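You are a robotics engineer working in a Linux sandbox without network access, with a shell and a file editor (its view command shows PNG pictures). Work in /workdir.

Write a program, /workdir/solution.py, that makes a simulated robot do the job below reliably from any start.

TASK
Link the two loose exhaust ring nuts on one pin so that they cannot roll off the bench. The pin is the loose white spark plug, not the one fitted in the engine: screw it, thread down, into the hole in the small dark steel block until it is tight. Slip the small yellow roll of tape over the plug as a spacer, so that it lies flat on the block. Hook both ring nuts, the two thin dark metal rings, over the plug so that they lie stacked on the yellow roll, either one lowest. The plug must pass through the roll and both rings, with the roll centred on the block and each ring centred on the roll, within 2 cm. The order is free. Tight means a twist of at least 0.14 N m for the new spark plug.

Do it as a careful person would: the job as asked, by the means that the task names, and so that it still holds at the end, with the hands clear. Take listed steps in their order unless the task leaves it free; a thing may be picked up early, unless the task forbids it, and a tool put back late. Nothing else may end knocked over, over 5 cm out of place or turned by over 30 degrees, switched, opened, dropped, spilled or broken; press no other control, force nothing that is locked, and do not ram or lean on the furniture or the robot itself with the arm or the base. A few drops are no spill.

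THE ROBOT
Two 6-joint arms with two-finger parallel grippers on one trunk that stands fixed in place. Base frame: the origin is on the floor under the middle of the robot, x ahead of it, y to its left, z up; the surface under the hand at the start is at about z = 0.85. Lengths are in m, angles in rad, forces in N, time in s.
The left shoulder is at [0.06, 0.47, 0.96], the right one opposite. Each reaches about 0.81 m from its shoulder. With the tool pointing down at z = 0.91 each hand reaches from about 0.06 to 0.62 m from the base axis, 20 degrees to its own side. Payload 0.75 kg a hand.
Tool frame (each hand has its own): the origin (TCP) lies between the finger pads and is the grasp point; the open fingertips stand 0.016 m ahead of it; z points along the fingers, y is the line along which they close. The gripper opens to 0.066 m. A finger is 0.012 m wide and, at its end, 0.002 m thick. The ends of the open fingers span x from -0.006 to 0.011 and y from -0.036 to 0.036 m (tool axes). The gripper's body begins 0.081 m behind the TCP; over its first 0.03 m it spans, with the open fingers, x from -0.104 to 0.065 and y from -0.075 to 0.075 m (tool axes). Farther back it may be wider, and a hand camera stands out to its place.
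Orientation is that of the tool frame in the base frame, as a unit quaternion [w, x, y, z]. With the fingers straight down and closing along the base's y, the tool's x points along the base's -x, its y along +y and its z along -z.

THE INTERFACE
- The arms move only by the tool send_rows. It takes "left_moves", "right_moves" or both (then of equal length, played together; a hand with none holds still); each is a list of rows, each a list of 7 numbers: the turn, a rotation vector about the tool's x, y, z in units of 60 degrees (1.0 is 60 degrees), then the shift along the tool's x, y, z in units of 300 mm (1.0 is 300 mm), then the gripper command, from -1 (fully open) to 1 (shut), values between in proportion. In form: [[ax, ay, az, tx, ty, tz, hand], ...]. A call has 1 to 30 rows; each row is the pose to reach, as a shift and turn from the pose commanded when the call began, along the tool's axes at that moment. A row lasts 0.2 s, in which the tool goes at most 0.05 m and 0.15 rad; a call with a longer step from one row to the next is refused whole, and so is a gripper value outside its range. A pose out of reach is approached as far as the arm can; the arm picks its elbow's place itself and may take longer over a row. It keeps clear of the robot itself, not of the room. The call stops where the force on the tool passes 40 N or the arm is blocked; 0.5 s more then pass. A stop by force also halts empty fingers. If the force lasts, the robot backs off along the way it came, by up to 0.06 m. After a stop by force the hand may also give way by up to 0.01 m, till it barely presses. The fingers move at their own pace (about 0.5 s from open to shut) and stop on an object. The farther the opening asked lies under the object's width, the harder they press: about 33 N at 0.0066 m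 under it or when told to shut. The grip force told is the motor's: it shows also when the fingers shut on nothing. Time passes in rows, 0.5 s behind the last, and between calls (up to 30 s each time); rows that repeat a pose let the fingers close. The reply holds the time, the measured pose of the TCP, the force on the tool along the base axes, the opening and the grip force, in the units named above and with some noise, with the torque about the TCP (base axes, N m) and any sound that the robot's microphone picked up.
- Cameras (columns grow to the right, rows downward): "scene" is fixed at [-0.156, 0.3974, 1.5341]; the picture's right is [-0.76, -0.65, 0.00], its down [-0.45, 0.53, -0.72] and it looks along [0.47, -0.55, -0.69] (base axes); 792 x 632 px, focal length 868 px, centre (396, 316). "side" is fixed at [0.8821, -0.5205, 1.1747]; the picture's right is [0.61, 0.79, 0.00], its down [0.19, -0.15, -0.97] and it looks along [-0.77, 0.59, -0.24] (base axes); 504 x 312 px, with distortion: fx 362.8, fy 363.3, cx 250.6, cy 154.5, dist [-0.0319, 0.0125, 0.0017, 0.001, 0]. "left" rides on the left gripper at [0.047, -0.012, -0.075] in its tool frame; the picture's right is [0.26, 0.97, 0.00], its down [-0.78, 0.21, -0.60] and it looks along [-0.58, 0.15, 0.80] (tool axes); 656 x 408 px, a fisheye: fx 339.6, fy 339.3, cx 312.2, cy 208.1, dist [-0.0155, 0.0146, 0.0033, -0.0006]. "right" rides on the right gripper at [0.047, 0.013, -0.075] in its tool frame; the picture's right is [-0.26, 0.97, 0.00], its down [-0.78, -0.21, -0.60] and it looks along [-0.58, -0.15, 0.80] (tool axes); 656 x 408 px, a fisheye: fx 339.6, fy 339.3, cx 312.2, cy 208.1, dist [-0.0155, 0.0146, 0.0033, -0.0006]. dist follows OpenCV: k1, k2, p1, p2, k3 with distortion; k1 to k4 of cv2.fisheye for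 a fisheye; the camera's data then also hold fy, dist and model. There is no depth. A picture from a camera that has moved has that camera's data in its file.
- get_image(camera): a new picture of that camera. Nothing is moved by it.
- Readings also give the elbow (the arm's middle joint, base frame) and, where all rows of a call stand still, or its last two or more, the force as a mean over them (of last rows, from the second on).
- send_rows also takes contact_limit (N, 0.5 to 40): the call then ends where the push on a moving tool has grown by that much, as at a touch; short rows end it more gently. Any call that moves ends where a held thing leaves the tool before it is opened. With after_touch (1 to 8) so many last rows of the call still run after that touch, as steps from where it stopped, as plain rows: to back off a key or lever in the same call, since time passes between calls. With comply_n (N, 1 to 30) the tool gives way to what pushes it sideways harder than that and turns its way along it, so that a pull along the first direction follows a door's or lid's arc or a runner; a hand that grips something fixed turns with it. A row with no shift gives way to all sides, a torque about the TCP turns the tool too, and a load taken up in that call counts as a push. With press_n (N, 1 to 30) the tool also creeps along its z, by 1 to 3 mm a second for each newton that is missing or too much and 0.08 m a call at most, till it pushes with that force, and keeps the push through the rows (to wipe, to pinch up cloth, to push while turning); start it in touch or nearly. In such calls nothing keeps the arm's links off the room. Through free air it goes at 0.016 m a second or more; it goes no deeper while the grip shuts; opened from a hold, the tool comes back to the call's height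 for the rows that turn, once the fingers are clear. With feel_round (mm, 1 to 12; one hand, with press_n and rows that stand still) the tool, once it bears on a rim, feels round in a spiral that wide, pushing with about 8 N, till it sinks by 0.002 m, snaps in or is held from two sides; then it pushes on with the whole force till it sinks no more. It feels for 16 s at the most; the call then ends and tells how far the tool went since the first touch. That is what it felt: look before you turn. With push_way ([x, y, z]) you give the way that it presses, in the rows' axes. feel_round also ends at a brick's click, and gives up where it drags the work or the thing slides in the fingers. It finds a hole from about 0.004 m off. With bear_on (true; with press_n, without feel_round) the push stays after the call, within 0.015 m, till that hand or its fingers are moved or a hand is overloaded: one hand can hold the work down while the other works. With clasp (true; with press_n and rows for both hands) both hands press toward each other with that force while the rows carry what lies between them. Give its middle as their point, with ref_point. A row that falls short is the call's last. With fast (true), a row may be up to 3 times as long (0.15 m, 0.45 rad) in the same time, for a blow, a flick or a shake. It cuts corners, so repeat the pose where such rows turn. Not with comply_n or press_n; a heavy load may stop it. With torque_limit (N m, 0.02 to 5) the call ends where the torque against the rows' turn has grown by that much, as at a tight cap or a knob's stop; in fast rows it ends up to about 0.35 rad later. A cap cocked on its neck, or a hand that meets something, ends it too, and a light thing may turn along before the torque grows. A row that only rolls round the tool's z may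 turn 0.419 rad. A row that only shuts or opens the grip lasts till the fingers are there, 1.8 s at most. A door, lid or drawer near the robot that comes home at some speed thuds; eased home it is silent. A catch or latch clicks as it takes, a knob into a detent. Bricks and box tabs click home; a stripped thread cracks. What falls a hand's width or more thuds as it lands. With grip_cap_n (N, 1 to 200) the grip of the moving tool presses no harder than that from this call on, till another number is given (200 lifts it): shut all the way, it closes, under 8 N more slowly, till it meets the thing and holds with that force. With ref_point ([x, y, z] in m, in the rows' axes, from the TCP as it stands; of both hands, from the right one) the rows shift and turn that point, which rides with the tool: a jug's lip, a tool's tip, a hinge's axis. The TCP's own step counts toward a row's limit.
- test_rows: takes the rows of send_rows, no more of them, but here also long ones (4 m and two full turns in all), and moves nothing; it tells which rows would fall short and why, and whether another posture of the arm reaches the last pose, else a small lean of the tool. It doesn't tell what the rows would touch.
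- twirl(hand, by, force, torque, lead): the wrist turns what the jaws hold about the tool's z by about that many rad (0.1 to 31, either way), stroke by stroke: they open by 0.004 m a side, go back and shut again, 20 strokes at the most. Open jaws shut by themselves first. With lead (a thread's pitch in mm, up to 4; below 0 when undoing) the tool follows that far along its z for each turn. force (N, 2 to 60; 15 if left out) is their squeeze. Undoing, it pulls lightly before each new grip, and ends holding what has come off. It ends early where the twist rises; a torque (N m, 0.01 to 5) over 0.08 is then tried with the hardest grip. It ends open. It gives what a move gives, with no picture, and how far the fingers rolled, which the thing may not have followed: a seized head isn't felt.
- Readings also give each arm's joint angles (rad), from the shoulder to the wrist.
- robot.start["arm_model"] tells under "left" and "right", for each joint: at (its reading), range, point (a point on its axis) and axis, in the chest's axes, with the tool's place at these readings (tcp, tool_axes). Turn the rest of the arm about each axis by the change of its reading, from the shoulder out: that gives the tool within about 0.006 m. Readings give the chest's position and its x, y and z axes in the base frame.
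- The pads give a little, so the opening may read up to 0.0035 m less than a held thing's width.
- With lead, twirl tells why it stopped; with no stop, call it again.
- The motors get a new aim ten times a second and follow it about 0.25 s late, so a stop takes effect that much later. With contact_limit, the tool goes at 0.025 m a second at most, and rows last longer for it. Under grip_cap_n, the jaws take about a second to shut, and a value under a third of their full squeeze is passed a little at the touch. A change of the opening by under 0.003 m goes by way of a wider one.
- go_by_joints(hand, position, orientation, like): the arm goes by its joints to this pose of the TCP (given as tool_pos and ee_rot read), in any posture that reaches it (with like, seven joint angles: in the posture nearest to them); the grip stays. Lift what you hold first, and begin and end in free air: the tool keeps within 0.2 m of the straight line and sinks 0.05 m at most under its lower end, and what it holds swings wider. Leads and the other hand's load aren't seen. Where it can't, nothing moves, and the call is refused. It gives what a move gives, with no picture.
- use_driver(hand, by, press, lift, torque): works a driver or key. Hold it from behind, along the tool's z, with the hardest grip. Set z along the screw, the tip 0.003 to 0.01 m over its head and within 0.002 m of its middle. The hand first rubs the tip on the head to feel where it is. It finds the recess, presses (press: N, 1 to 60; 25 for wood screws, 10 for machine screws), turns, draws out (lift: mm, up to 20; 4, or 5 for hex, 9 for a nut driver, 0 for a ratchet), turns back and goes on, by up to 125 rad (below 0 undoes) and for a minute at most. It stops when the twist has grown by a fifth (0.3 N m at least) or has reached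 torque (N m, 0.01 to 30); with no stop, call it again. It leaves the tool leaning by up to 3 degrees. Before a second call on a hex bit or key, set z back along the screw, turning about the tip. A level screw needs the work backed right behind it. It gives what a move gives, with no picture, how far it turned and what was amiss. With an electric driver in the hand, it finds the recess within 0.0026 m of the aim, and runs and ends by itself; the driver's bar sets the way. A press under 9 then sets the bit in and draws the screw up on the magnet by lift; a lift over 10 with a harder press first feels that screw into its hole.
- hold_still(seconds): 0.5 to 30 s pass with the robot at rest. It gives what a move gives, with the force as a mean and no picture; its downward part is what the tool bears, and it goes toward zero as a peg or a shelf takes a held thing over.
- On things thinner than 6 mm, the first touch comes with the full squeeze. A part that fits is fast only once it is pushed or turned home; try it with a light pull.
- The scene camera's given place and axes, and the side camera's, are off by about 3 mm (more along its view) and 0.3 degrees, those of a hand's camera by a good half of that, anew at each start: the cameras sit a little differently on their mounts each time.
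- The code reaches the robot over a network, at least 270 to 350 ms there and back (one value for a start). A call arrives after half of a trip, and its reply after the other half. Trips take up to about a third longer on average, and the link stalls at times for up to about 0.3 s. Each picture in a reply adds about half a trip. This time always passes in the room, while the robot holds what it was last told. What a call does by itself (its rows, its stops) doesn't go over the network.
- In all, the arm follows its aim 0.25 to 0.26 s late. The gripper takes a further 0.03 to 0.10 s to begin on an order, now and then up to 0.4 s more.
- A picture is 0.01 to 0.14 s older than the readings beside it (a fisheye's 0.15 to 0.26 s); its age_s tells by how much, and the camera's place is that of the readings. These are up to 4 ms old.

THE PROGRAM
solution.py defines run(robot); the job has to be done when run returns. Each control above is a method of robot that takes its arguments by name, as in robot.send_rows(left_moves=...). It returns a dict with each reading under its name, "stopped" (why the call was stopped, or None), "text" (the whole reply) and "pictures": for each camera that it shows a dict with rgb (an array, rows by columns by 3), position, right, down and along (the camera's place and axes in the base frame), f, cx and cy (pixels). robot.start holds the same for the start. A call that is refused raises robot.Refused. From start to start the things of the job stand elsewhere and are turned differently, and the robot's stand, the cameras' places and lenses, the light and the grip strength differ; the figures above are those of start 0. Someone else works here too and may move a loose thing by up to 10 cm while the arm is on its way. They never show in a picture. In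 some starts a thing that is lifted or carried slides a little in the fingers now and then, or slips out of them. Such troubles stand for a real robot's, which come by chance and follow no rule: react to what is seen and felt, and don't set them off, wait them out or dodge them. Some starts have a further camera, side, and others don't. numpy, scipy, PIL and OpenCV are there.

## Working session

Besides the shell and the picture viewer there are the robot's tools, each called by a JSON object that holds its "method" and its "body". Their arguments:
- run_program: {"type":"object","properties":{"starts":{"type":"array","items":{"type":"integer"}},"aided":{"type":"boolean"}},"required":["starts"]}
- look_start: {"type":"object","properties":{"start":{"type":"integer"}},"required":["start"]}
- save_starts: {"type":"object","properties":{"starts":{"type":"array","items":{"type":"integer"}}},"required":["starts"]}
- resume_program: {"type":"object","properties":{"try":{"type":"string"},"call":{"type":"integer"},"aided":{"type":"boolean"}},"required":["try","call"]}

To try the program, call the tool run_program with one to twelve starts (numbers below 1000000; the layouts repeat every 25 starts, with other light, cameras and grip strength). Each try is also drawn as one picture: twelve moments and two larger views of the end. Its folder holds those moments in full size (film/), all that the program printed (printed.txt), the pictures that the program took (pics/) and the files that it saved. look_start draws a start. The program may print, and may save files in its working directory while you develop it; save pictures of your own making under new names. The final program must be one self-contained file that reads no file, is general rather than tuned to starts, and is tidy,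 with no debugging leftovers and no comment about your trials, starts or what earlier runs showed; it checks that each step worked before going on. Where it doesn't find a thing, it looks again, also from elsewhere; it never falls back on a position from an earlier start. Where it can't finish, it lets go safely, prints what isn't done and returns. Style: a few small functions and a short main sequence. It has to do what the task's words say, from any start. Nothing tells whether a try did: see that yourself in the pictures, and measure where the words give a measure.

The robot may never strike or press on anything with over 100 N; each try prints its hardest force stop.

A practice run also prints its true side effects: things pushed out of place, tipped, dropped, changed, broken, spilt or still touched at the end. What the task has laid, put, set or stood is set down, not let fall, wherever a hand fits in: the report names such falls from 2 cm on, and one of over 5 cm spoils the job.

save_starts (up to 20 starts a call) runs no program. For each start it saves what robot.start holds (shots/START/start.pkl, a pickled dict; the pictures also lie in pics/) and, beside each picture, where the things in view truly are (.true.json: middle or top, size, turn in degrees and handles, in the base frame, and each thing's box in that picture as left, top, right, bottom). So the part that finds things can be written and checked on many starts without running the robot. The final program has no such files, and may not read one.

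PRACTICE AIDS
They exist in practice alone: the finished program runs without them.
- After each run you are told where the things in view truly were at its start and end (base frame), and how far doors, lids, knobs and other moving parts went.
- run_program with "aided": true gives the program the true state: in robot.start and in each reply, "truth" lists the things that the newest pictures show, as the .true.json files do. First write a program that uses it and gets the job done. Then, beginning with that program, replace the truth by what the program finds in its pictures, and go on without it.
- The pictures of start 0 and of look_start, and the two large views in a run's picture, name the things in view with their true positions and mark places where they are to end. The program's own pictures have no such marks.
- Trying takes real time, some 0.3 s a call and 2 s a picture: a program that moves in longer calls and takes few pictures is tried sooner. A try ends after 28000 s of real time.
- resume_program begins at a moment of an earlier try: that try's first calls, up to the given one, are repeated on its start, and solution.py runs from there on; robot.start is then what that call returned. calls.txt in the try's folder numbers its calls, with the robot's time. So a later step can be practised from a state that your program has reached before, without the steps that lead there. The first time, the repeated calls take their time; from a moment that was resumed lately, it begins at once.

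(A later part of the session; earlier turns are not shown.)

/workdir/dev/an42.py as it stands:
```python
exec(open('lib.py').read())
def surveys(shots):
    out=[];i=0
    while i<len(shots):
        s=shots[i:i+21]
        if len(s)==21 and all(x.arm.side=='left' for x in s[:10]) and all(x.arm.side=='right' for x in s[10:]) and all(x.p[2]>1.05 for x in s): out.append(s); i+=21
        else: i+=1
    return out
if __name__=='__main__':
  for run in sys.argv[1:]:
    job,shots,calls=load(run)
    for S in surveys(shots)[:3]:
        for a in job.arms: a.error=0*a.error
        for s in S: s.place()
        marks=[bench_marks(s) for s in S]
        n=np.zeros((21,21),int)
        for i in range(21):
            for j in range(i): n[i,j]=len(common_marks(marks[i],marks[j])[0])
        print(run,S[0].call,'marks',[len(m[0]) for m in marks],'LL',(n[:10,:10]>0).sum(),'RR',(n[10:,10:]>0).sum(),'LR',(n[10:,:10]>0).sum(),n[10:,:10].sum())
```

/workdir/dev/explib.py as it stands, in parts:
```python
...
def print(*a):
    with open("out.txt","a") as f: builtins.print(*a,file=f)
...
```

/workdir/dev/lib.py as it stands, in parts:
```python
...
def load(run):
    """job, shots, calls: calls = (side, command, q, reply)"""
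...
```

```bash
cd /workdir/dev; cat p5_do.py
```

```text
# ---------------------------------------------------------------- looking

def park(job, arm):
    if np.linalg.norm(arm.pose()[1] - PARK[arm.side]) > 0.04:
        if job.room is None:
            arm.move(attitude(0, 0), PARK[arm.side], 0.04)
        else:
            travel(job, arm, attitude(0, 0), PARK[arm.side], JAW)


def take_turn(job, arm):
    for other in job.arms:
        if other is not arm:
            park(job, other)


def survey(job, shift):
    """Pictures of the bench from many sides, by one hand after the other."""
    shots = []
    for arm in job.arms:
        take_turn(job, arm)
        for *place, heading, lean in SURVEY[arm.side]:
            arm.move(attitude(heading, lean), np.add(place, shift), 0.035)
            shots.append(arm.look())
    return shots


def spot(job, thing, shots, levels=(BENCH,)):
    """Search the pictures for a thing; tells whether it was found."""
    R, p, score = search(thing, shots, job.tiles, levels, [other.p for other in job.known(but=thing)])
    say("  search", thing.name, np.round(p, 4), "%.2f" % score)
    thing.R, thing.p = R, p if score > 1.25 * thing.sure else None
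    return thing.p is not None


def spot_things(job, shots):
    """Find the things where they stand or have fallen: on the bench, or on one another."""
    on_block = BENCH + job.block.height
    for thing in job.things:
        thing.p = None
    job.inserted = job.tight or not spot(job, job.block, shots)
    if job.inserted:
        if not spot(job, job.plug, shots, [SEAT] if job.tight else np.linspace(SEAT, MOUTH, 6)):
            raise Setback("the block is not to be seen")
        job.follow_plug()
    for thing in (job.tape, *job.rings):
        if thing not in job.stack and not spot(job, thing, shots):
            spot(job, thing, shots, [BENCH + 0.008, BENCH + 0.019, on_block])
    if not job.inserted and not any(spot(job, thing, shots, [level]) for level in (BENCH, on_block) for thing in (job.plug, job.fallen)):
        raise Setback("the plug is not to be seen")


def take_stock(job, attempt):
    """Calibrate the arms, find the things and map what else stands on the bench. Each attempt looks from other places."""
    shots = survey(job, 0.02 * np.array([np.cos(2 * attempt) - 1, np.sin(2 * attempt), 0]))
    misfit = calibrate(job.arms, shots)
    say("calibrated", misfit, "t", job.arms[1].reply["t"])
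    if misfit > 1:
        raise Setback("the pictures of the bench don't agree")
    heights = height_map([surface_points(shot, shots) for shot in shots])
    stride = round(TILE / CELL)
    bare = ndimage.maximum_filter(abs(heights - BENCH - 0.008) < 0.02, stride)
    job.tiles = [(ROOM[0][i], ROOM[1][j]) for i, j in np.argwhere(bare) if i % stride == j % stride == stride // 2]
    spot_things(job, shots)
    job.map_room(heights)
    if job.plug_home is None:
        job.plug_home = np.r_[(job.fallen if job.plug.p is None else job.plug).p[:2], BENCH]


def confirm(job, thing, shots):
    """Find a thing anew in close pictures; tells whether it still is about where it was."""
    tiles = [tile for tile in job.tiles if np.linalg.norm(tile - thing.p[:2]) < 0.15]
    near = fit(thing.shape, shots, thing.R, thing.p, (0.003, 0.003, 0), thing.play)
    far = search(thing, shots, tiles, [thing.p[2]], [other.p for other in job.rings if other in job.known(but=thing)])
    moved = far[2] > max(near[2] + 0.1, 1.15 * thing.sure)
    say("  confirm", thing.name, np.round((near[1] - thing.p) * 1e3, 1), "%.2f" % near[2], "far", np.round((far[1] - thing.p) * 1e3), "%.2f" % far[2], "MOVED" * int(moved))
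    if near[2] < thing.sure and not moved:
        raise Setback(f"the {thing.name} is not where it was")
    thing.R, thing.p, _ = far if moved else near
    return not moved


def see_stack(job, arm):
    """Find the plug in the block anew, at a slant from two sides; tells the pictures."""
    for _ in range(3):
        R, costs = rate(job, arm, job.block.p, lambda R: [viewing_station(R, job, arm)], arm.gap)
        views, shots = safest(sweeps(R, costs, {6: 0, 3: 6}), "look at the block"), []
        for axes in sorted(views, key=lambda axes: -np.trace(axes.T @ arm.pose()[0])):
            travel(job, arm, axes, viewing_station(axes, job, arm))
            shots.append(arm.look())
        stayed = confirm(job, job.plug, shots)
        job.follow_plug()
        if stayed:
            return shots
    raise Setback("the block keeps moving")


def check_hold(arm, shot):
    """See how the held thing sits in the fingers now."""
    thing, (R, p) = arm.held, arm.pose(shot.q)
    start = thing.shape, [shot], R @ arm.held_R, p + R @ arm.held_p
    still = fit(*start, (0.0007, 0.0004, 0.0003), (0.01, 0.01, 0), R, thing.hold)
    slid = fit(*start, (0.003, 0.0004, 0.003), (0.02, 0.1, 0), R, thing.hold)
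    say("  hold", *[[np.round((R.T @ (f[1] - p) - arm.held_p) * 1e3, 1), np.round(np.degrees(np.cross(arm.held_R[:, 2], R.T @ f[0][:, 2]))), round(f[2], 2)] for f in (still, slid)], arm.gap)
    axes, foot, _ = slid if slid[2] > still[2] + 0.05 else still
    arm.held_R, arm.held_p = R.T @ axes, R.T @ (foot - p)


# ---------------------------------------------------------------- carrying

def upright(arm, R, foot):
    """The tool pose, near the axes R, in which the held thing stands upright at foot."""
    axis = R @ arm.held_R[:, 2]
    R = turn(np.cross(axis, UP) / np.sinc(np.arccos(min(axis[2], 1)) / np.pi)) @ R
    return R, foot - R @ arm.held_p


def foot_of(arm):
    R, p = arm.pose()
    return p + R @ arm.held_p


def pick_up(job, thing, options=grips):
    """Take a thing with the safest of the grips; tells the arm, and how that grip is to put it down."""
    for _ in range(3):
        arm, R, placing = safest(options(job, thing), f"take the {thing.name}")
        take_turn(job, arm)
        travel(job, arm, R, taking_stations(R, thing)[0], thing.opening)
        if confirm(job, thing, [arm.look()]):
            break
    else:
        raise Setback(f"the {thing.name} keeps moving")
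    look, short, grip = taking_stations(R, thing)
    arm.settle(R, short, 0.002)
    arm.settle(R, grip, step=0.01)
    arm.grip(0)
    rep(arm, R, grip, "  gripped")
    if abs(arm.gap - thing.width) > 0.004:
        raise Setback(f"the fingers have missed the {thing.name}")
    axes, p = arm.pose()
    arm.held, arm.held_R, arm.held_p = thing, axes.T @ thing.R, axes.T @ (thing.p - p) * [1, 0, 1]
    arm.origin = R, thing.p
    arm.plan(arm.line(R, grip + 0.02 * UP)[:-1])
    arm.move(R, look)
    return arm, placing


def placing_axes(job, arm, lean):
    thing = arm.held
    R, costs = rate(job, arm, job.block.p, lambda R: placing_stations(R, job, arm, thing), thing.opening, [lean])
    return safest(zip(costs[0], R[0]), f"bring the {thing.name} to the block")[0]


def press_down(arm, R, foot, wobble=0):
    """Press the held thing lightly onto foot, circling wider and wider up to wobble; tells how low it got."""
    R, p = upright(arm, R, foot - 0.002 * UP)
    path = arm.line(R, p, 0.003)
    arm.plan(path[:-1])
    if wobble:
        angles = np.arange(1, 25) * np.pi / 4
        circles = np.c_[np.cos(angles), np.sin(angles), 0 * angles] * wobble * np.minimum(1, angles[:, None] / (4 * np.pi))
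        arm.plan(arm.solve(R, p + circles, path[-1]), press=4)
    arm.plan(path[-1:] * 2, press=4)
    arm.go(free=False)
    say("  pressed", np.round((foot_of(arm) - foot) * 1e3, 2), wobble, arm.reply[arm.side + "_wrist_force"])
    return foot_of(arm)[2]


def let_go(arm, opening):
    """Open the fingers and draw them back."""
    R, p = arm.pose()
    arm.held = None
    arm.grip(opening)
    arm.move(R, p - 0.06 * R[:, 2])


def put_back(job, arm):
    """Set the held thing down on the place that it came from."""
    R, foot = arm.origin
    travel(job, arm, *upright(arm, R, foot + 0.04 * UP))
    check_hold(arm, arm.look())
    arm.settle(*upright(arm, R, foot + 0.005 * UP), 0.003)
    press_down(arm, R, foot)
    let_go(arm, arm.held.opening)


def clear_hands(job):
    """Bring both hands away from the work, empty."""
    for arm in job.arms:
        arm.rows = []
        R, p = arm.pose()
        if p[2] < BENCH + 0.1:
            if not arm.held:
                arm.grip(np.clip(arm.gap + 0.015, 0.04, JAW))
            arm.move(R, np.r_[p[:2], BENCH + 0.11], 0.015)
        if arm.held:
            put_back(job, arm)
    for arm in sorted(job.arms, key=lambda arm: arm.pose()[1][2]):
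        park(job, arm)


# ---------------------------------------------------------------- the plug

def stand_up(job):
    """Pick up the fallen plug and stand it where it stood at first."""
    plug = job.plug
    arm, R = pick_up(job, job.fallen, righting_grips)
    arm.held_R, arm.held_p = arm.held_R @ TOPPLED, arm.held_p + arm.held_R @ LYING_PLUG.foot
    arm.held, arm.origin, plug.p, job.fallen.p = plug, (R, job.plug_home), job.plug_home, None
    put_back(job, arm)


def insert_plug(job):
    """Stand the plug in the block's hole, where it sinks a little lower than on the block's face."""
    arm, lean = pick_up(job, job.plug)
    for _ in range(3):
        R = placing_axes(job, arm, lean)
        travel(job, arm, R, placing_stations(R, job, arm, job.plug)[0])
        shot = arm.look()
        check_hold(arm, shot)
        if confirm(job, job.block, [shot]):
            break
    beside = job.top() + 0.018 * unit((foot_of(arm) - job.top()) * [1, 1, 0])
    arm.settle(*upright(arm, R, beside + 0.004 * UP), 0.002)
    face = press_down(arm, R, beside)
    arm.move(*upright(arm, R, beside + 0.005 * UP))
    shot = arm.look()
    check_hold(arm, shot)
    confirm(job, job.block, [shot])
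    arm.settle(*upright(arm, R, job.top() + 0.003 * UP), 0.0007)
    say("  over hole", np.round((foot_of(arm) - job.top()) * 1e3, 2)); truth(arm)
    if not any(face - press_down(arm, R, job.top(), wobble) > 0.0012 for wobble in (0, 0.003, 0.005)):
        raise Setback("the plug has not found the hole")
    truth(arm)
    job.inserted, job.plug.p = True, np.r_[foot_of(arm)[:2], MOUTH]
    job.follow_plug()
    let_go(arm, job.plug.opening)


def swing(job, arm, R, span):
    """Joint positions, 15 degrees apart, that turn the tool from the axes R clockwise about the plug."""
    angles = np.linspace(0, span, round(span / np.radians(15)) + 1)
    axes = turn(-np.outer(angles, UP)) @ R
    places = grip_place(axes, job.plug, job.plug.p)
    first = arm.solve(R, places[0], arm.at)
    return first + np.outer(angles, np.eye(6)[5]) if R[2, 2] < -0.999 else arm.solve(axes, places, first)


def stroke(job, arm, path, stepwise):
    """Grip the plug and turn it along the path, pressing so that the block stays; tells the twists felt on the way."""
    arm.grip(0)
    path = path + arm.q - path[0]
    arm.plan(path[:1], press=PRESS)
    for piece in path[1:, None] if stepwise else [path[1:]]:
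        if abs(arm.gap - job.plug.width) > 0.003:
            raise Setback("the fingers have missed the plug's flats")
        arm.plan(piece, press=PRESS)
        arm.go(free=False)
        say("   stroke t", arm.reply["t"], "z %.1f" % ((job.plug.p[2] - SEAT) * 1e3), arm.reply[arm.side + "_wrist_torque"][2], arm.gap, np.round((arm.pose()[1] - arm.pose(piece[-1])[1]) * 1e3, 1), arm.reply[arm.side + "_wrist_force"])
        yield arm.reply[arm.side + "_wrist_torque"][2]


def turn_until_tight(job, arm, R, span):
    """Stroke after stroke, the last turn in small steps, till the twist has twice been TIGHT above its usual value."""
    plug, usual, high = job.plug, [0.1] * 3, 0
    for _ in range(round(14 * 2 * np.pi / span)):
        closing_in = high > 0 or plug.p[2] < SEAT + 1.2 * PITCH
        for twist in stroke(job, arm, swing(job, arm, R, span), closing_in):
            high = high + 1 if twist > np.median(usual) + TIGHT else max(0, high - 0.25)
            if high > 1:
                return
            usual += [] if closing_in else [twist]
        plug.p[2] = max(SEAT, plug.p[2] - PITCH * span / (2 * np.pi))
        path = swing(job, arm, R, span)
        arm.plan([arm.q])
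        arm.plan([arm.q], 0.034)
        arm.plan([*path[-2::-1], path[0]])
        arm.go()
    raise Setback("the plug does not get tight")


def screw_plug(job):
    plug = job.plug
    arm = safest(turning_sweeps(job), "turn the plug")[0]
    take_turn(job, arm)
    see_stack(job, arm)
    first, last = safest(((cost, *ends) for cost, own, *ends in turning_sweeps(job) if own is arm), "turn the plug")
    travel(job, arm, first, grip_place(first, plug, plug.p + 0.055 * UP), plug.opening)
    arm.settle(first, grip_place(first, plug, plug.p), step=0.015)
    turn_until_tight(job, arm, first, np.linalg.norm(turn_vector(first @ last.T)))
    truth(arm)
    let_go(arm, plug.opening)
    seat = fit(plug.shape, see_stack(job, arm), plug.R, plug.p, (0.002, 0.002, 0.002))[1]
    say("  seat %.1f" % ((seat[2] - SEAT) * 1e3))
    if seat[2] > SEAT + 0.004:
        raise Setback("the plug is not down on its seat")
    job.tight, plug.p[2] = True, SEAT


# ---------------------------------------------------------------- the stack

def slip_over(job, thing):
    """Bring a thing over the plug and lay it on what is there; tells the arm."""
    arm, lean = pick_up(job, thing)
    check_hold(arm, see_stack(job, arm)[-1])
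    R = placing_axes(job, arm, lean)
    travel(job, arm, *upright(arm, R, job.block.p + 0.1 * UP))
    check_hold(arm, arm.look())
    arm.settle(*upright(arm, R, job.block.p + 0.088 * UP), 0.002); truth(arm)
    arm.settle(*upright(arm, R, job.top() + 0.02 * UP), 0.0015)
    arm.settle(*upright(arm, R, job.top() + 0.001 * UP), 0.0012, 0.008); truth(arm)
    thing.p = foot_of(arm)
    let_go(arm, thing.opening)
    return arm


def stack(job, thing):
    """Add a thing to the stack, unless it has fallen onto it, and see that it lies there flat and centred."""
    if thing.p is None:
        arm = safest(turning_sweeps(job), "look at the block")[0]
        take_turn(job, arm)
    else:
        arm = slip_over(job, thing)
    shots = see_stack(job, arm)
    R, p, score = fit(thing.shape, shots, np.eye(3), job.top(), (0.003, 0.003, 0.002), (0.04, 0.04, 0))
    say("  stacked", np.round((p - job.top()) * 1e3, 1), np.round(R[:, 2], 2), "%.2f" % score, "next level %.2f" % fit(RING, shots, np.eye(3), job.top() + thing.height * UP, (0.003, 0.003, 0.002), (0.04, 0.04, 0))[2])
    if score < 0.8 * thing.sure or R[2, 2] < 0.985 or np.linalg.norm((p - job.top()) * [1, 1, 3]) > 0.014:
        raise Setback(f"the {thing.name} does not lie on the stack")
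    job.stack.append(thing)
    job.follow_plug()


def next_ring(job):
    """Of the rings not yet stacked, one that is nowhere on the bench, or else the one that is easiest to take."""
    loose = [ring for ring in job.rings if ring not in job.stack]
    return min(loose, key=lambda ring: 0 if ring.p is None else min(grip[0] for grip in grips(job, ring)))


# ---------------------------------------------------------------- the job

def work(job):
    if job.fallen.p is not None:
        stand_up(job)
    if not job.inserted:
        insert_plug(job)
    if not job.tight:
        screw_plug(job)
    if job.tape not in job.stack:
        stack(job, job.tape)
    while len(job.stack) < 4:
        stack(job, next_ring(job))


def run(robot):
    job = Job(robot)
    for attempt in range(ATTEMPTS):
        try:
            if attempt:
                clear_hands(job)
            stock(job, attempt)
            work(job)
            break
        except (Setback, robot.Refused) as setback:
            say("SETBACK", setback)
            print("Setback:", setback)
    try:
        clear_hands(job)
    except (Setback, robot.Refused) as setback:
        print("The hands may not be clear:", setback)
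    steps = {"the plug is not tight in the block": job.tight, "the tape is not on the block": job.tape in job.stack,
             "the rings are not both on the tape": len(job.stack) == 4}
    print("Done." if all(steps.values()) else "Not done: " + "; ".join(step for step, done in steps.items() if not done))
```

```bash
cd /workdir/dev; cat dbg.py devwrap.py lib.py an54.py t_release.py
```

```text
# ---- practice-only helpers
import os, pickle
def heading_of(R): return round(float(np.degrees(np.arctan2(-R[0,1],R[1,1]))))
def describe(c): return [x.side if isinstance(x,Arm) else (heading_of(x),round(float(np.degrees(np.arcsin(-x[2,0]))))) if np.ndim(x)==2 else int(x) for x in c]
def rep(a,R,p,tag=''):
    R1,p1=a.pose(); say(tag,'t',a.reply['t'],'miss',np.round((p1-p)*1e3,1),np.round(np.degrees(turn_vector(R1@R.T)),1),'gap',a.gap)
def tau(a):
    R,p,J=a.chain(a.q,0*a.error); return J.T@np.r_[a.reply[a.side+'_wrist_torque'],a.reply[a.side+'_wrist_force']]
def truth(a):
    if 'truth' not in a.robot.start: return
    o=a.robot.get_image(camera=a.side); T=o.get('truth',[]); c=a.pose()[1]
    say('      truth',[(t['name'].split()[-1],t['centre'],t.get('yaw'),t.get('tilt')) for t in T if t['name'] in('new spark plug','spark plug stand','insulating tape','exhaust ring nut') and np.linalg.norm((t['centre']-c)[:2])<0.05])
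def stock(job,attempt):
    st=job.arms[0].robot.start; f='/workdir/dev/cache/%.5f_%.1f.pkl'%(st['pictures']['right']['position'][0],st['pictures']['right']['f'])
    if os.path.exists(f) and CACHE and attempt==0:
        errs,job.room,job.tiles,ps=pickle.load(open(f,'rb'))
        for a,e in zip(job.arms,errs): a.error=e
        for t,p in zip([job.block,job.plug,job.tape,*job.rings],ps): t.p=p
        job.plug_home=job.plug.p.copy()
    else:
        take_stock(job,attempt)
    rec=([a.error for a in job.arms],job.room.astype(np.float32),job.tiles,[t.p for t in [job.block,job.plug,job.tape,*job.rings]])
    pickle.dump(rec,open('bearings%s.pkl'%(attempt or ''),'wb'))
    if attempt==0 and not os.path.exists(f): pickle.dump(rec,open(f,'wb'))
CACHE=True

# ---- practice-only recorder
import pickle as _pk, builtins as _b, traceback as _tb, time as _time
def say(*a):
    with open("out.txt","a") as f: _b.print(*a,file=f)
class _Rec:
    def __init__(s,r): s._r=r; s.start=r.start; s.Refused=r.Refused; s.log=[('start',{},r.start)]
    def __getattr__(s,n):
        def f(**k):
            o=getattr(s._r,n)(**k); s.log.append((n,k,o)); return o
        return f
_run=run
def run(robot):
    np.set_printoptions(suppress=True,linewidth=200)
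    r=_Rec(robot); t=_time.time()
    try: _run(r)
    except Exception: say(_tb.format_exc()[-500:])
    finally:
        say('real time',_time.time()-t); _pk.dump(r.log,open('log.pkl','wb'))
for f in('p1_core.py','p2_see.py','p3_map.py','p4_plan.py','p5_do.py','dbg.py'): exec(open('/workdir/dev/'+f).read())
import pickle,sys,os,time,warnings,glob
from mont import mont
warnings.simplefilter('ignore'); say=print
np.set_printoptions(suppress=True,linewidth=200,precision=4)
def load(run):
    """job, shots, calls: calls = (side, command, q, reply)"""
    log=pickle.load(open(f'/workdir/runs/{run}/log.pkl','rb'))
    class R: start=log[0][2]
    job=Job(R); arms={a.side:a for a in job.arms}; st=R.start
    f=f'/workdir/runs/{run}/bearings.pkl'
    if not os.path.exists(f): f='/workdir/dev/cache/%.5f_%.1f.pkl'%(st['pictures']['right']['position'][0],st['pictures']['right']['f'])
    errs,job.room,job.tiles,ps=pickle.load(open(f,'rb'))
    for a,e in zip(job.arms,errs): a.error=e
    for t,p in zip([job.block,job.plug,job.tape,*job.rings],ps): t.p=p
    shots=[]; calls=[]
    for i,(n,k,o) in enumerate(log[1:]):
        if n=='get_image':
            if k['camera'] in arms:
                s=Shot(arms[k['camera']],o['pictures'][k['camera']]); s.truth=o.get('truth'); s.call=i+1; s.t=job.arms[0].reply['t']; s.gap=s.arm.gap; shots.append(s)
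        elif 'left_tool_pos' in o:
            for a in job.arms:
                a.read(o); m=k.get(a.side+'_moves')
                if m:
                    R0,p0=a.nominal(a.command); m=np.array(m[-1])
                    a.command=a.q.copy() if o['stopped'] else a.solve(R0@turn(m[:3]*np.radians(60)),p0+R0@m[3:6]*0.3,a.q,0*a.error)
                    calls.append((a.side,a.command.copy(),a.q.copy(),tau(a),o))
    job.log=log
    return job,shots,calls
def tr(truth,name): return [np.array(t['centre']) for t in truth if t['name']==name]
def draw(shape,shot,R,p,size=110,zoom=3):
    ax=R@shape.axis; p=p+R@shape.foot
    across=unit(np.cross(ax,shot.p-p)); axes=np.stack([np.cross(across,ax),across,ax],-1)
    uv=shot.pixels(shape.points@axes.T+p)[shape.outline]; c=(uv.reshape(-1,2).max(0)+uv.reshape(-1,2).min(0))/2
    M=np.array([[zoom,0,zoom*(size/2-c[0])],[0,zoom,zoom*(size/2-c[1])]],float)
    im=cv2.warpAffine((255*(shot.rgb[...,::-1]/255)**0.7).astype(np.uint8),M,(int(size*zoom),int(size*zoom)),flags=cv2.INTER_CUBIC)
    for u in uv.reshape(-1,2): cv2.circle(im,tuple(int(v) for v in (M@np.r_[u,1])*16),14,(0,0,255),-1,cv2.LINE_AA,4)
    return im
exec(open('lib.py').read())
exec(open('an42.py').read().split("if __name__")[0].split("\n",1)[1])
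old_marks,old_common=bench_marks,common_marks
def new_marks(shot):
    step, low = 0.0008, shot.p[:2] - 0.3
    flat = shot.sample(shot.tone, bench_grid(low, low + 0.6, step, PAPER))
    flat = np.clip(np.nan_to_num(np.exp(flat.min(-1)) - 12), 0, 255).astype(np.uint8)
    white = cv2.dilate(flat, np.ones((9, 9))) > 0.7 * np.percentile(flat, 99)
    white = cv2.morphologyEx(white.astype(np.uint8), cv2.MORPH_OPEN, np.ones((41, 41)))
    sift = cv2.SIFT_create(1500, contrastThreshold=0.01)
    keys = {k.pt: cv2.KeyPoint(*k.pt, k.size, 0, 0, k.octave) for k in sift.detect(flat, white)}
    keys, looks = sift.compute(flat, list(keys.values()))
    places = np.array([[*(low + step * np.array(k.pt)), PAPER] for k in keys]).reshape(-1, 3)
    return places, unit((places - shot.p) @ shot.R), looks
def new_common(a, b, reach=0.08):
    if min(len(a[0]), len(b[0])) < 16: return np.zeros((0,3)),np.zeros((0,3))
    near = (np.linalg.norm(a[0][:, None] - b[0], axis=-1) < reach).astype(np.uint8)
    pairs = [p for p in cv2.BFMatcher().knnMatch(a[2], b[2], 2, near) if len(p) == 2]
    i, j = np.array([(m.queryIdx, m.trainIdx) for m, n in pairs if m.distance < 0.8 * n.distance], int).reshape(-1, 2).T
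    flat = cv2.findHomography(a[0][i, :2], b[0][j, :2], cv2.RANSAC, 0.001)[1] if len(i) > 15 else None
    keep = np.flatnonzero(flat) if flat is not None and flat.sum() > 15 else np.zeros(0, int)
    keep = keep[::len(keep) // 50 + 1]
    return a[1][i[keep]], b[1][j[keep]]
def count(S,mk,cm):
    t=time.time(); marks=[mk(s) for s in S]; n=np.zeros((21,21),int)
    for i in range(21):
        for j in range(i): n[i,j]=len(cm(marks[i],marks[j])[0])
    return 'LL %d RR %d LR %d %d (%.0fs)'%((n[:10,:10]>0).sum(),(n[10:,10:]>0).sum(),(n[10:,:10]>0).sum(),n[10:,:10].sum(),time.time()-t)
for run in sys.argv[1:]:
    job,shots,calls=load(run)
    for S in surveys(shots)[:2]:
        for a in job.arms: a.error=0*a.error
        for s in S: s.place()
        r=[count(S,new_marks,new_common)]
        bench_marks,common_marks=new_marks,new_common
        m=calibrate(job.arms,S); e1=[a.error.copy() for a in job.arms]
        r.append(count(S,new_marks,lambda a,b:new_common(a,b,0.02)))
        print(run,r,m)

def let_go(arm, opening):
    R, p = arm.pose()
    arm.held = None
    if VARIANT[0] == 2:
        arm.plan(arm.line(R, p + 0.001 * UP)); arm.go(free=False)
    if VARIANT[0]:
        arm.grip(0, grip_cap_n=1.5)
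    arm.grip(opening)
    say("RELEASE", VARIANT[0], np.round((arm.pose()[1] - p) * 1e3, 1), [(t['centre'], t['tilt']) for t in arm.reply['truth'] if t['name'] == 'new spark plug'])
    arm.plan(arm.line(R, p - 0.06 * R[:, 2])); arm.go(grip_cap_n=200)
VARIANT=[1]; DEEP=[0.008]
_gp=grip_place
def grip_place(R, thing, foot):
    return _gp(R, thing, foot) + (DEEP[0] * R[..., 2] if thing.name == 'plug' else 0)
def run(robot):
    job = Job(robot); stock(job, 0)
    for v in (1, 1, 2, 1, 2, 1, 2, 0, 0):
        VARIANT[0] = v
        arm, lean = pick_up(job, job.plug)
        say("LIFTED", arm.gap, np.round(foot_of(arm) + 0.0365 * UP, 4), [(t['centre'], t['tilt']) for t in arm.reply['truth'] if t['name'] == 'new spark plug'])
        put_back(job, arm)
        if [t['tilt'] for t in arm.reply['truth'] if t['name'] == 'new spark plug'][0] > 30: break
```

View /workdir/start0/pics/000_scene.png

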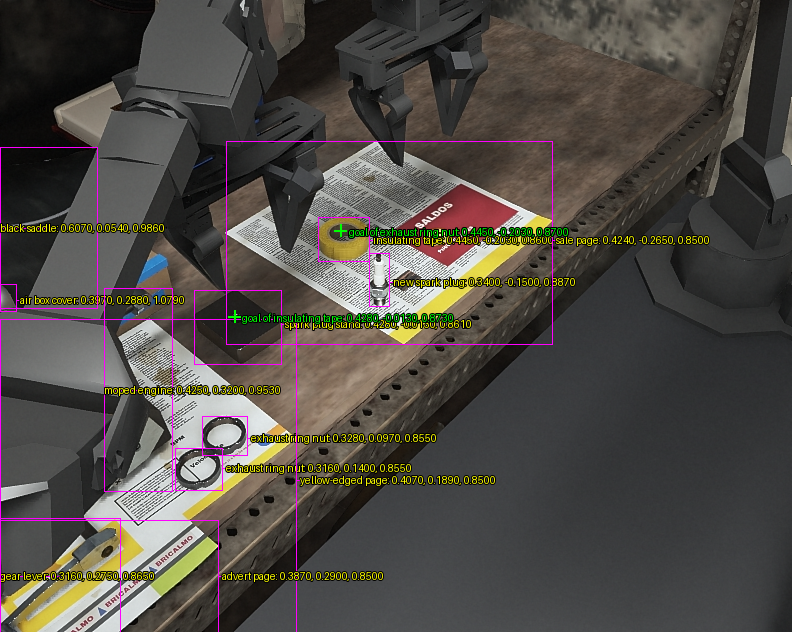

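```bash
cd /workdir/dev; ls; ls ../runs | tr '\n' ' '; cat an42.py an49.py an50.py an55.py; cat ../runs/019_start20/out.txt | cut -c1-170 | grep -v stroke | head -90
```

```text
an1.py
an10.py
an11.py
an12.py
an13.py
an14.py
an15.py
an16.py
an17.py
an18.py
an19.py
an2.py
an20.py
an21.py
an22.py
an23.py
an24.py
an25.py
an26.py
an27.py
an28.py
an29.py
an3.py
an30.py
an31.py
an32.py
an33.py
an34.py
an35.py
an36.py
an4.py
an40.py
an41.py
an42.py
an43.py
an44.py
an45.py
an46.py
an47.py
an48.py
an49.py
an5.py
an50.py
an51.py
an52.py
an53.py
an54.py
an55.py
an56.py
an6.py
an7.py
an8.py
an9.py
ba.py
cache
cal_0.21680_339.6.pkl
cal_0.22230_339.6.pkl
cal_0.22840_339.6.pkl
cal_0.22910_339.6.pkl
cal_0.23580_339.6.pkl
cal_0.24740_339.6.pkl
cal_0.25720_339.6.pkl
cal_0.34980_339.6.pkl
cam.py
crop.py
dbg.py
devwrap.py
e1.py
e2.py
e3.py
e4.py
e5.py
e6.py
ecommon.py
explib.py
hm
kin.py
lib.py
m1.png
m2.png
mk.sh
mont.py
o1.txt
o2.txt
p1_core.old
p1_core.py
p1_core.v19
p2_see.old
p2_see.py
p2_see.v19
p3_map.py
p3_map.v19
p4_plan.old
p4_plan.py
p4_plan.v19
p5_do.old
p5_do.py
p5_do.v19
plugviews.pkl
pts_006_start17.pkl
pts_008_start3.pkl
pts_015_start0.pkl
pts_015_start12.pkl
pts_015_start14.pkl
pts_015_start20.pkl
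pts_015_start6.pkl
pts_015_start9.pkl
replay.py
t_release.py
true_005_start11.pkl
true_005_start17.pkl
true_28.pkl
true_3.pkl
truth.py
003_start3 004_start28 004_start3 005_start11 005_start17 006_start17 007_start3 008_start3 009_start3 010_start3 011_start3 012_start3 013_start3 014_start3 015_start0 015_start12 015_start14 015_start20 015_start6 015_start9 016_start0 016_start12 016_start3 016_start6 017_start3 018_start0 018_start3 019_start0 019_start12 019_start14 019_start20 019_start6 019_start9 020_start0 020_start12 020_start6 020_start9 exec(open('lib.py').read())
def surveys(shots):
    out=[];i=0
    while i<len(shots):
        s=shots[i:i+21]
        if len(s)==21 and all(x.arm.side=='left' for x in s[:10]) and all(x.arm.side=='right' for x in s[10:]) and all(x.p[2]>1.05 for x in s): out.append(s); i+=21
        else: i+=1
    return out
if __name__=='__main__':
  for run in sys.argv[1:]:
    job,shots,calls=load(run)
    for S in surveys(shots)[:3]:
        for a in job.arms: a.error=0*a.error
        for s in S: s.place()
        marks=[bench_marks(s) for s in S]
        n=np.zeros((21,21),int)
        for i in range(21):
            for j in range(i): n[i,j]=len(common_marks(marks[i],marks[j])[0])
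        print(run,S[0].call,'marks',[len(m[0]) for m in marks],'LL',(n[:10,:10]>0).sum(),'RR',(n[10:,10:]>0).sum(),'LR',(n[10:,:10]>0).sum(),n[10:,:10].sum())
exec(open('lib.py').read())
exec(open('an42.py').read().split("if __name__")[0].split("\n",1)[1])
os.makedirs('hm',exist_ok=True)
for run in sys.argv[1:]:
    job,shots,calls=load(run); S=surveys(shots)[0]
    for a in job.arms: a.error=0*a.error
    for s in S: s.place()
    t=time.time(); m=calibrate(job.arms,S); t1=time.time()
    h=height_map([surface_points(s,S) for s in S])
    print(run,m,t1-t,time.time()-t1)
    pickle.dump((h,[a.error for a in job.arms]),open(f'hm/{run}.pkl','wb'))
exec(open('lib.py').read())
ims=[]
fp=[(0.3879,0.2371),(0.3474,0.3865),(0.305,0.3412),(0.4505,0.3818),(0.6038,-0.1515),(0.33,0.39),(0.31,0.43)]
for f in sorted(glob.glob('hm/*.pkl')):
    h=pickle.load(open(f,'rb'))[0]
    im=cv2.applyColorMap((np.clip((h-0.83)/0.3,0,1)**0.6*255).astype(np.uint8),cv2.COLORMAP_TURBO)
    im=cv2.resize(im,None,fx=4,fy=4,interpolation=cv2.INTER_NEAREST)
    for x,y in fp: cv2.circle(im,(int((y+0.5)/CELL*4),int((x-0.21)/CELL*4)),4,(255,255,255),1)
    log=pickle.load(open('/workdir/runs/'+f[3:-4]+'/log.pkl','rb'))
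    T={}
    for n,k,o in log[:46]:
        for t in o.get('truth',[]): T[(t['name'],round(t['centre'][1],2))]=t
    for t in T.values():
        if t['name'] in('new spark plug','spark plug stand','insulating tape','exhaust ring nut'):
            x,y=t['centre'][:2]; cv2.circle(im,(int((y+0.5)/CELL*4),int((x-0.21)/CELL*4)),3,(0,0,0),-1)
    ims.append(im[::-1,::-1].copy())
cv2.imwrite('/tmp/a.png',mont(ims,2))
exec(open('lib.py').read())
np.set_printoptions(precision=0)
for run in ['020_start12','020_start6','019_start14','019_start20']:
    job,shots,calls=load(run); job.plug_home=job.plug.p.copy(); job.plug.p=None
    if run=='020_start12': print(np.degrees(job.arms[1].range).T)
    print(run,job.plug_home*1e3)
    for spread in (0.04,):
      row=[];arms=[]
      for h in range(-180,180,15):
        job.fallen.R=turn(np.radians(h)*UP); job.fallen.p=job.plug_home-spread*job.fallen.R[:,0]
        g=list(righting_grips(job,job.fallen)); k=np.argmin([x[0] for x in g]); row.append(min(g[k][0],99)); arms.append(k)
      print(np.arange(-180,180,15)); print(np.array(row).round().astype(int)); print(np.array(arms))
  choice take the plug cost 1.0 ['right', (58, 20), 20]
  confirm plug [-0.3  0.8  0. ] 0.44 far [ 62. 137.   0.] 0.47 
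  gripped t 15.2 miss [-0.1  0.3 -0.6] [ 0.   0.3 -0.3] gap 0.0216
  choice bring the plug to the block cost 0.6 [(60, 20)]
  hold [array([ 1.1,  0.6, -0.5]), array([-0.,  0.,  0.]), np.float64(0.49)] [array([ 2.9,  0.8, -1.2]), array([-1.,  3.,  0.]), np.float64(0.54)] 0.0216
  confirm block [-0.5  0.3  0. ] 0.68 far [-1.  0.  0.] 0.68 
  pressed [0.83 0.48 0.04] 0 [-2.0, -2.6, 9.4]
  hold [array([ 0.3,  0.2, -0.3]), array([ 0.,  0., -0.]), np.float64(0.5)] [array([ 1.9,  0.1, -0.9]), array([ 0.,  3., -0.]), np.float64(0.54)] 0.0216
  confirm block [ 0.  -0.4  0. ] 0.56 far [ 0. -0.  0.] 0.56 
  over hole [-1.12  0.53  2.95]
      truth [('stand', [0.453, -0.005, 0.861], -120.0, 0), ('plug', [0.453, -0.002, 0.911], -88.0, 1)]
  pressed [ 0.98 -0.2   0.17] 0 [13.4, 14.8, 11.6]
  pressed [ 0.26 -2.04 -1.16] 0.003 [9.5, 7.9, -0.3]
  pressed [ 0.87 -2.13 -1.24] 0.005 [17.6, 18.7, 5.2]
      truth [('stand', [0.454, -0.005, 0.861], -120.0, 0), ('plug', [0.454, -0.005, 0.907], -82.0, 0)]
  choice turn the plug cost 4.7 ['right', (110, 38), (-10, 38)]
  choice look at the block cost 1.1 [(120, 20), (60, 20)]
  confirm plug [ 0.3 -0.7  0. ] 0.52 far [-0. -1.  0.] 0.50 
  choice turn the plug cost 4.7 [(110, 38), (-10, 38)]
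  travel right bow 4 risk 9.8
SETBACK the fingers have missed the plug's flats
  travel right bow 0 risk 15.6
calibrated 0.3995684106863265 t 160.6
  search block [0.3474 0.3865 0.85  ] 0.61
  search plug [ 0.4529 -0.01    0.87  ] 0.65
  search tape [ 0.5026 -0.2255  0.85  ] 0.71
  search ring [0.378  0.1427 0.85  ] 0.83
  search ring [0.3664 0.1861 0.85  ] 0.83
  choice turn the plug cost 4.9 ['right', (109, 30), (-11, 30)]
  choice look at the block cost 1.1 [(119, 20), (59, 20)]
  confirm plug [0.  0.5 0. ] 0.53 far [-0.  0.  0.] 0.53 
  choice turn the plug cost 4.9 [(110, 30), (-10, 30)]
      truth [('stand', [0.455, -0.012, 0.861], -131.0, 0), ('plug', [0.455, -0.012, 0.894], -96.0, 0)]
  choice look at the block cost 1.1 [(120, 20), (60, 20)]
  confirm plug [ 0.5 -5.4  0. ] 0.51 far [ 0. -5.  0.] 0.50 
  seat 1.6
  choice take the tape cost 0.9 ['right', (29, 20), 20]
  confirm tape [0.1 0.8 0. ] 0.52 far [0. 1. 0.] 0.52 
  gripped t 583.5 miss [0.6 1.3 1.1] [ 0.3 -0.1 -0.1] gap 0.0602
  choice look at the block cost 1.1 [(119, 20), (59, 20)]
  confirm plug [-0.2  0.8  0. ] 0.49 far [-0.  1.  0.] 0.49 
  hold [array([ 0.2,  0.8, -0.4]), array([ 0., -0., -0.]), np.float64(0.44)] [array([ 0.7,  1.6, -1.4]), array([-1., -0.,  0.]), np.float64(0.49)] 0.0602
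  choice bring the tape to the block cost 0.6 [(49, 20)]
  hold [array([ 0.3, -0.1, -0.3]), array([ 0.,  0., -0.]), np.float64(0.44)] [array([ 0.6, -0.1, -0.8]), array([ 0.,  0., -0.]), np.float64(0.44)] 0.0602
      truth [('stand', [0.455, -0.012, 0.861], -132.0, 0), ('tape', [0.456, -0.009, 0.947], -32.0, 1), ('plug', [0.455, -0.012, 0.894], -96.0, 0)]
      truth [('stand', [0.455, -0.012, 0.861], -132.0, 0), ('tape', [0.456, -0.01, 0.882], -32.0, 1), ('plug', [0.455, -0.012, 0.894], -96.0, 0)]
  choice look at the block cost 1.1 [(119, 20), (59, 20)]
  confirm plug [ 0.5 -0.1  0. ] 0.46 far [ 0. -0.  0.] 0.45 
  stacked [-0.   0.6  0.7] [ 0.02 -0.01  1.  ] 0.60 next level 0.37
  choice take the ring cost 9.9 ['right', (73, 38), 38]
  confirm ring [-0.5  1.3  0. ] 0.57 far [ 1. -0.  0.] 0.48 
  gripped t 630.7 miss [0.3 0.3 0.5] [ 0.3 -0.1 -0.2] gap 0.0421
  choice look at the block cost 1.1 [(119, 20), (59, 20)]
  confirm plug [0.3 0.1 0. ] 0.46 far [0. 0. 0.] 0.46 
  hold [array([-0.1,  0.5,  0.4]), array([ 0.,  1., -0.]), np.float64(0.48)] [array([-1. ,  0.5,  2.5]), array([-0.,  1.,  0.]), np.float64(0.49)] 0.0421
  choice bring the ring to the block cost 1.2 [(49, 38)]
  hold [array([-0.4,  0.3,  0.1]), array([-0., -1.,  0.]), np.float64(0.46)] [array([-1.1,  0.3,  1.2]), array([ 0., -2., -0.]), np.float64(0.46)] 0.0421
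      truth [('stand', [0.455, -0.012, 0.861], -132.0, 0), ('tape', [0.457, -0.01, 0.881], -32.0, 0), ('nut', [0.456, -0.013, 0.942], 144.0, 0), ('plug', [0.455, -0.012, 
      truth [('stand', [0.455, -0.012, 0.861], -132.0, 0), ('tape', [0.457, -0.01, 0.881], -32.0, 0), ('nut', [0.456, -0.012, 0.896], 144.0, 0), ('plug', [0.455, -0.012, 
  choice look at the block cost 1.1 [(119, 20), (59, 20)]
  confirm plug [-0.7 -0.3  0. ] 0.43 far [-1. -0.  0.] 0.42 
  stacked [ 0.2 -3.2 -2.3] [-0.03 -0.09  1.  ] 0.48 next level 0.47
  choice take the ring cost 5.8 ['left', (37, 45), 45]
  confirm ring [-0.1  1.6  0. ] 0.64 far [-0.  2.  0.] 0.64 
  gripped t 687.9 miss [ 1.  -0.9  1.1] [-0.1 -0.2 -0.2] gap 0.041
  choice look at the block cost 1.4 [(-41, 30), (-101, 30)]
  confirm plug [-0.3 -0.4  0. ] 0.51 far [-0. -0.  0.] 0.50 
  hold [array([-1.2, -0.1,  0.1]), array([ 0.,  1., -0.]), np.float64(0.46)] [array([-3. , -0.2,  4. ]), array([-0., -0.,  0.]), np.float64(0.5)] 0.041
  choice bring the ring to the block cost 1.9 [(-41, 45)]
  hold [array([ 0. , -0.7,  0.2]), array([ 0., -0., -0.]), np.float64(0.38)] [array([-1.4,  0.6,  6.2]), array([ 1.,  0., -1.]), np.float64(0.41)] 0.041
      truth [('stand', [0.455, -0.012, 0.861], -132.0, 0), ('tape', [0.455, -0.011, 0.881], -30.0, 0), ('nut', [0.454, -0.014, 0.895], 146.0, 0), ('nut', [0.456, -0.013, 
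      truth [('stand', [0.455, -0.012, 0.861], -132.0, 0), ('tape', [0.455, -0.011, 0.882], -30.0, 0), ('nut', [0.454, -0.014, 0.895], 146.0, 0), ('nut', [0.456, -0.012, 
  choice look at the block cost 1.4 [(-41, 30), (-101, 30)]
  confirm plug [ 1.2 -1.3  0. ] 0.45 far [ 1. -1.  0.] 0.45 
  stacked [ 0.7 -0.1 -0.6] [-0.09 -0.02  1.  ] 0.41 next level 0.40
real time 1584.8605852127075
```

```bash
cd /workdir/dev; ls hm; python3 an50.py; cat mont.py
```

```text
015_start0.pkl
015_start12.pkl
015_start14.pkl
015_start20.pkl
015_start6.pkl
015_start9.pkl
import cv2, numpy as np, sys
def mont(files, cols, w=None):
    ims=[cv2.imread(f) if isinstance(f,str) else f for f in files]
    if w is None: w=ims[0].shape[1]
    h=int(w*ims[0].shape[0]/ims[0].shape[1])
    ims=[cv2.resize(i,(w,h),interpolation=cv2.INTER_AREA if i.shape[1]>w else cv2.INTER_CUBIC) for i in ims]
    while len(ims)%cols: ims.append(np.zeros_like(ims[0]))
    return np.vstack([np.hstack(ims[i:i+cols]) for i in range(0,len(ims),cols)])
if __name__=='__main__':
    cv2.imwrite(sys.argv[1],mont(sys.argv[4:],int(sys.argv[2]),int(sys.argv[3])))
```

View /tmp/a.png

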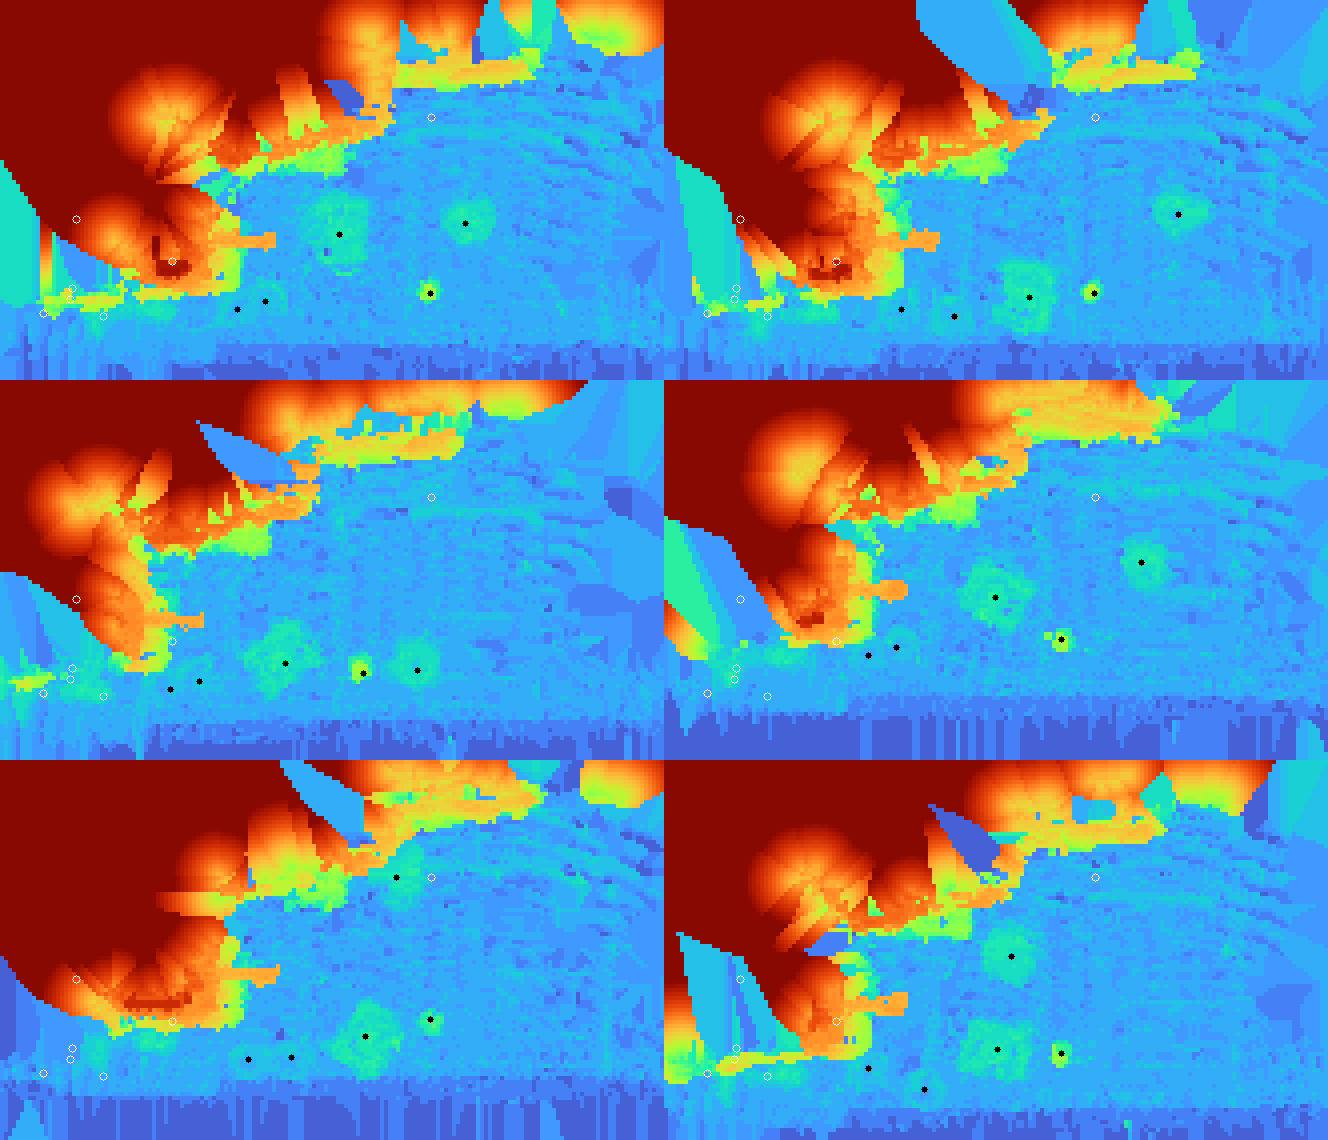

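```bash
cd /workdir/runs; for r in 019_*; do echo == $r; grep -n -E "SETBACK|MOVED|real time" $r/out.txt | cut -c1-150 | head -14; done; ls 019_start9; python3 -c "
import pickle
d=pickle.load(open('/workdir/dev/pts_015_start0.pkl','rb')); print(type(d),len(d),[getattr(x,'shape',type(x)) for x in d][:4])"
```

```text
== 019_start0
10:SETBACK the block is not where it was
125:SETBACK the fingers have missed the plug's flats
182:real time 2669.4696114063263
== 019_start12
9:  confirm block [-1.1 -1.8  0. ] 0.34 far [ 97. 118.   0.] 0.70 MOVED
10:SETBACK the hand is held up
21:SETBACK no hand can safely take the fallen plug
30:SETBACK no hand can safely take the fallen plug
39:SETBACK no hand can safely take the fallen plug
48:SETBACK no hand can safely take the fallen plug
57:SETBACK no hand can safely take the fallen plug
66:SETBACK no hand can safely take the fallen plug
75:SETBACK no hand can safely take the fallen plug
84:SETBACK no hand can safely take the fallen plug
93:SETBACK no hand can safely take the fallen plug
94:real time 3905.930976629257
== 019_start14
7:SETBACK the block is not where it was
23:SETBACK the block is not where it was
34:  confirm fallen plug [ 7.6 -1.5  0. ] 0.34 far [ 34. -55.   0.] 0.52 MOVED
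36:SETBACK no hand can safely take the fallen plug
45:SETBACK stopped in row 24 (left hand): the force on the tool passed its limit at 40 N (the readings are from after the stop); the commanded pose is
53:SETBACK stopped in row 17 (left hand): the force on the tool passed its limit at 57 N (the readings are from after the stop); the commanded pose is
62:  confirm fallen plug [-9.1  3.4  0. ] 0.38 far [ 32. -61.   0.] 0.48 MOVED
64:SETBACK no hand can safely take the fallen plug
73:SETBACK stopped in row 23 (left hand): the force on the tool passed its limit at 40 N (the readings are from after the stop); the commanded pose is
82:  confirm fallen plug [4.8 1.8 0. ] 0.38 far [ 33. -56.   0.] 0.52 MOVED
84:SETBACK no hand can safely take the fallen plug
93:  confirm fallen plug [0.5 1.  0. ] 0.38 far [ 27. -60.   0.] 0.51 MOVED
95:SETBACK no hand can safely take the fallen plug
104:SETBACK no hand can safely take the fallen plug
== 019_start20
22:SETBACK the fingers have missed the plug's flats
122:real time 1584.8605852127075
== 019_start6
7:SETBACK stopped in row 3 (right hand): the force on the tool passed its limit at 45 N (the readings are from after the stop); the commanded pose is 
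17:SETBACK no hand can safely turn the plug
118:SETBACK the fingers have missed the ring
149:real time 2879.854522705078
== 019_start9
10:SETBACK the block is not where it was
22:SETBACK no hand can safely take the fallen plug
31:SETBACK no hand can safely take the fallen plug
39:SETBACK no hand can safely take the plug
48:SETBACK no hand can safely take the fallen plug
57:SETBACK no hand can safely take the fallen plug
65:SETBACK no hand can safely take the plug
73:SETBACK no hand can safely take the plug
81:SETBACK stopped in row 21 (left hand): the force on the tool passed its limit at 45 N (the readings are from after the stop); the commanded pose is
89:SETBACK stopped in row 11 (left hand): the force on the tool passed its limit at 40 N (the readings are from after the stop); the commanded pose is
90:real time 2975.9583609104156
bearings.pkl
bearings1.pkl
bearings2.pkl
bearings3.pkl
bearings4.pkl
bearings5.pkl
bearings6.pkl
bearings7.pkl
bearings8.pkl
bearings9.pkl
calls.txt
film
film.png
log.pkl
out.txt
pics
printed.txt
solution.py
<class 'tuple'> 2 [<class 'list'>, <class 'list'>]
```

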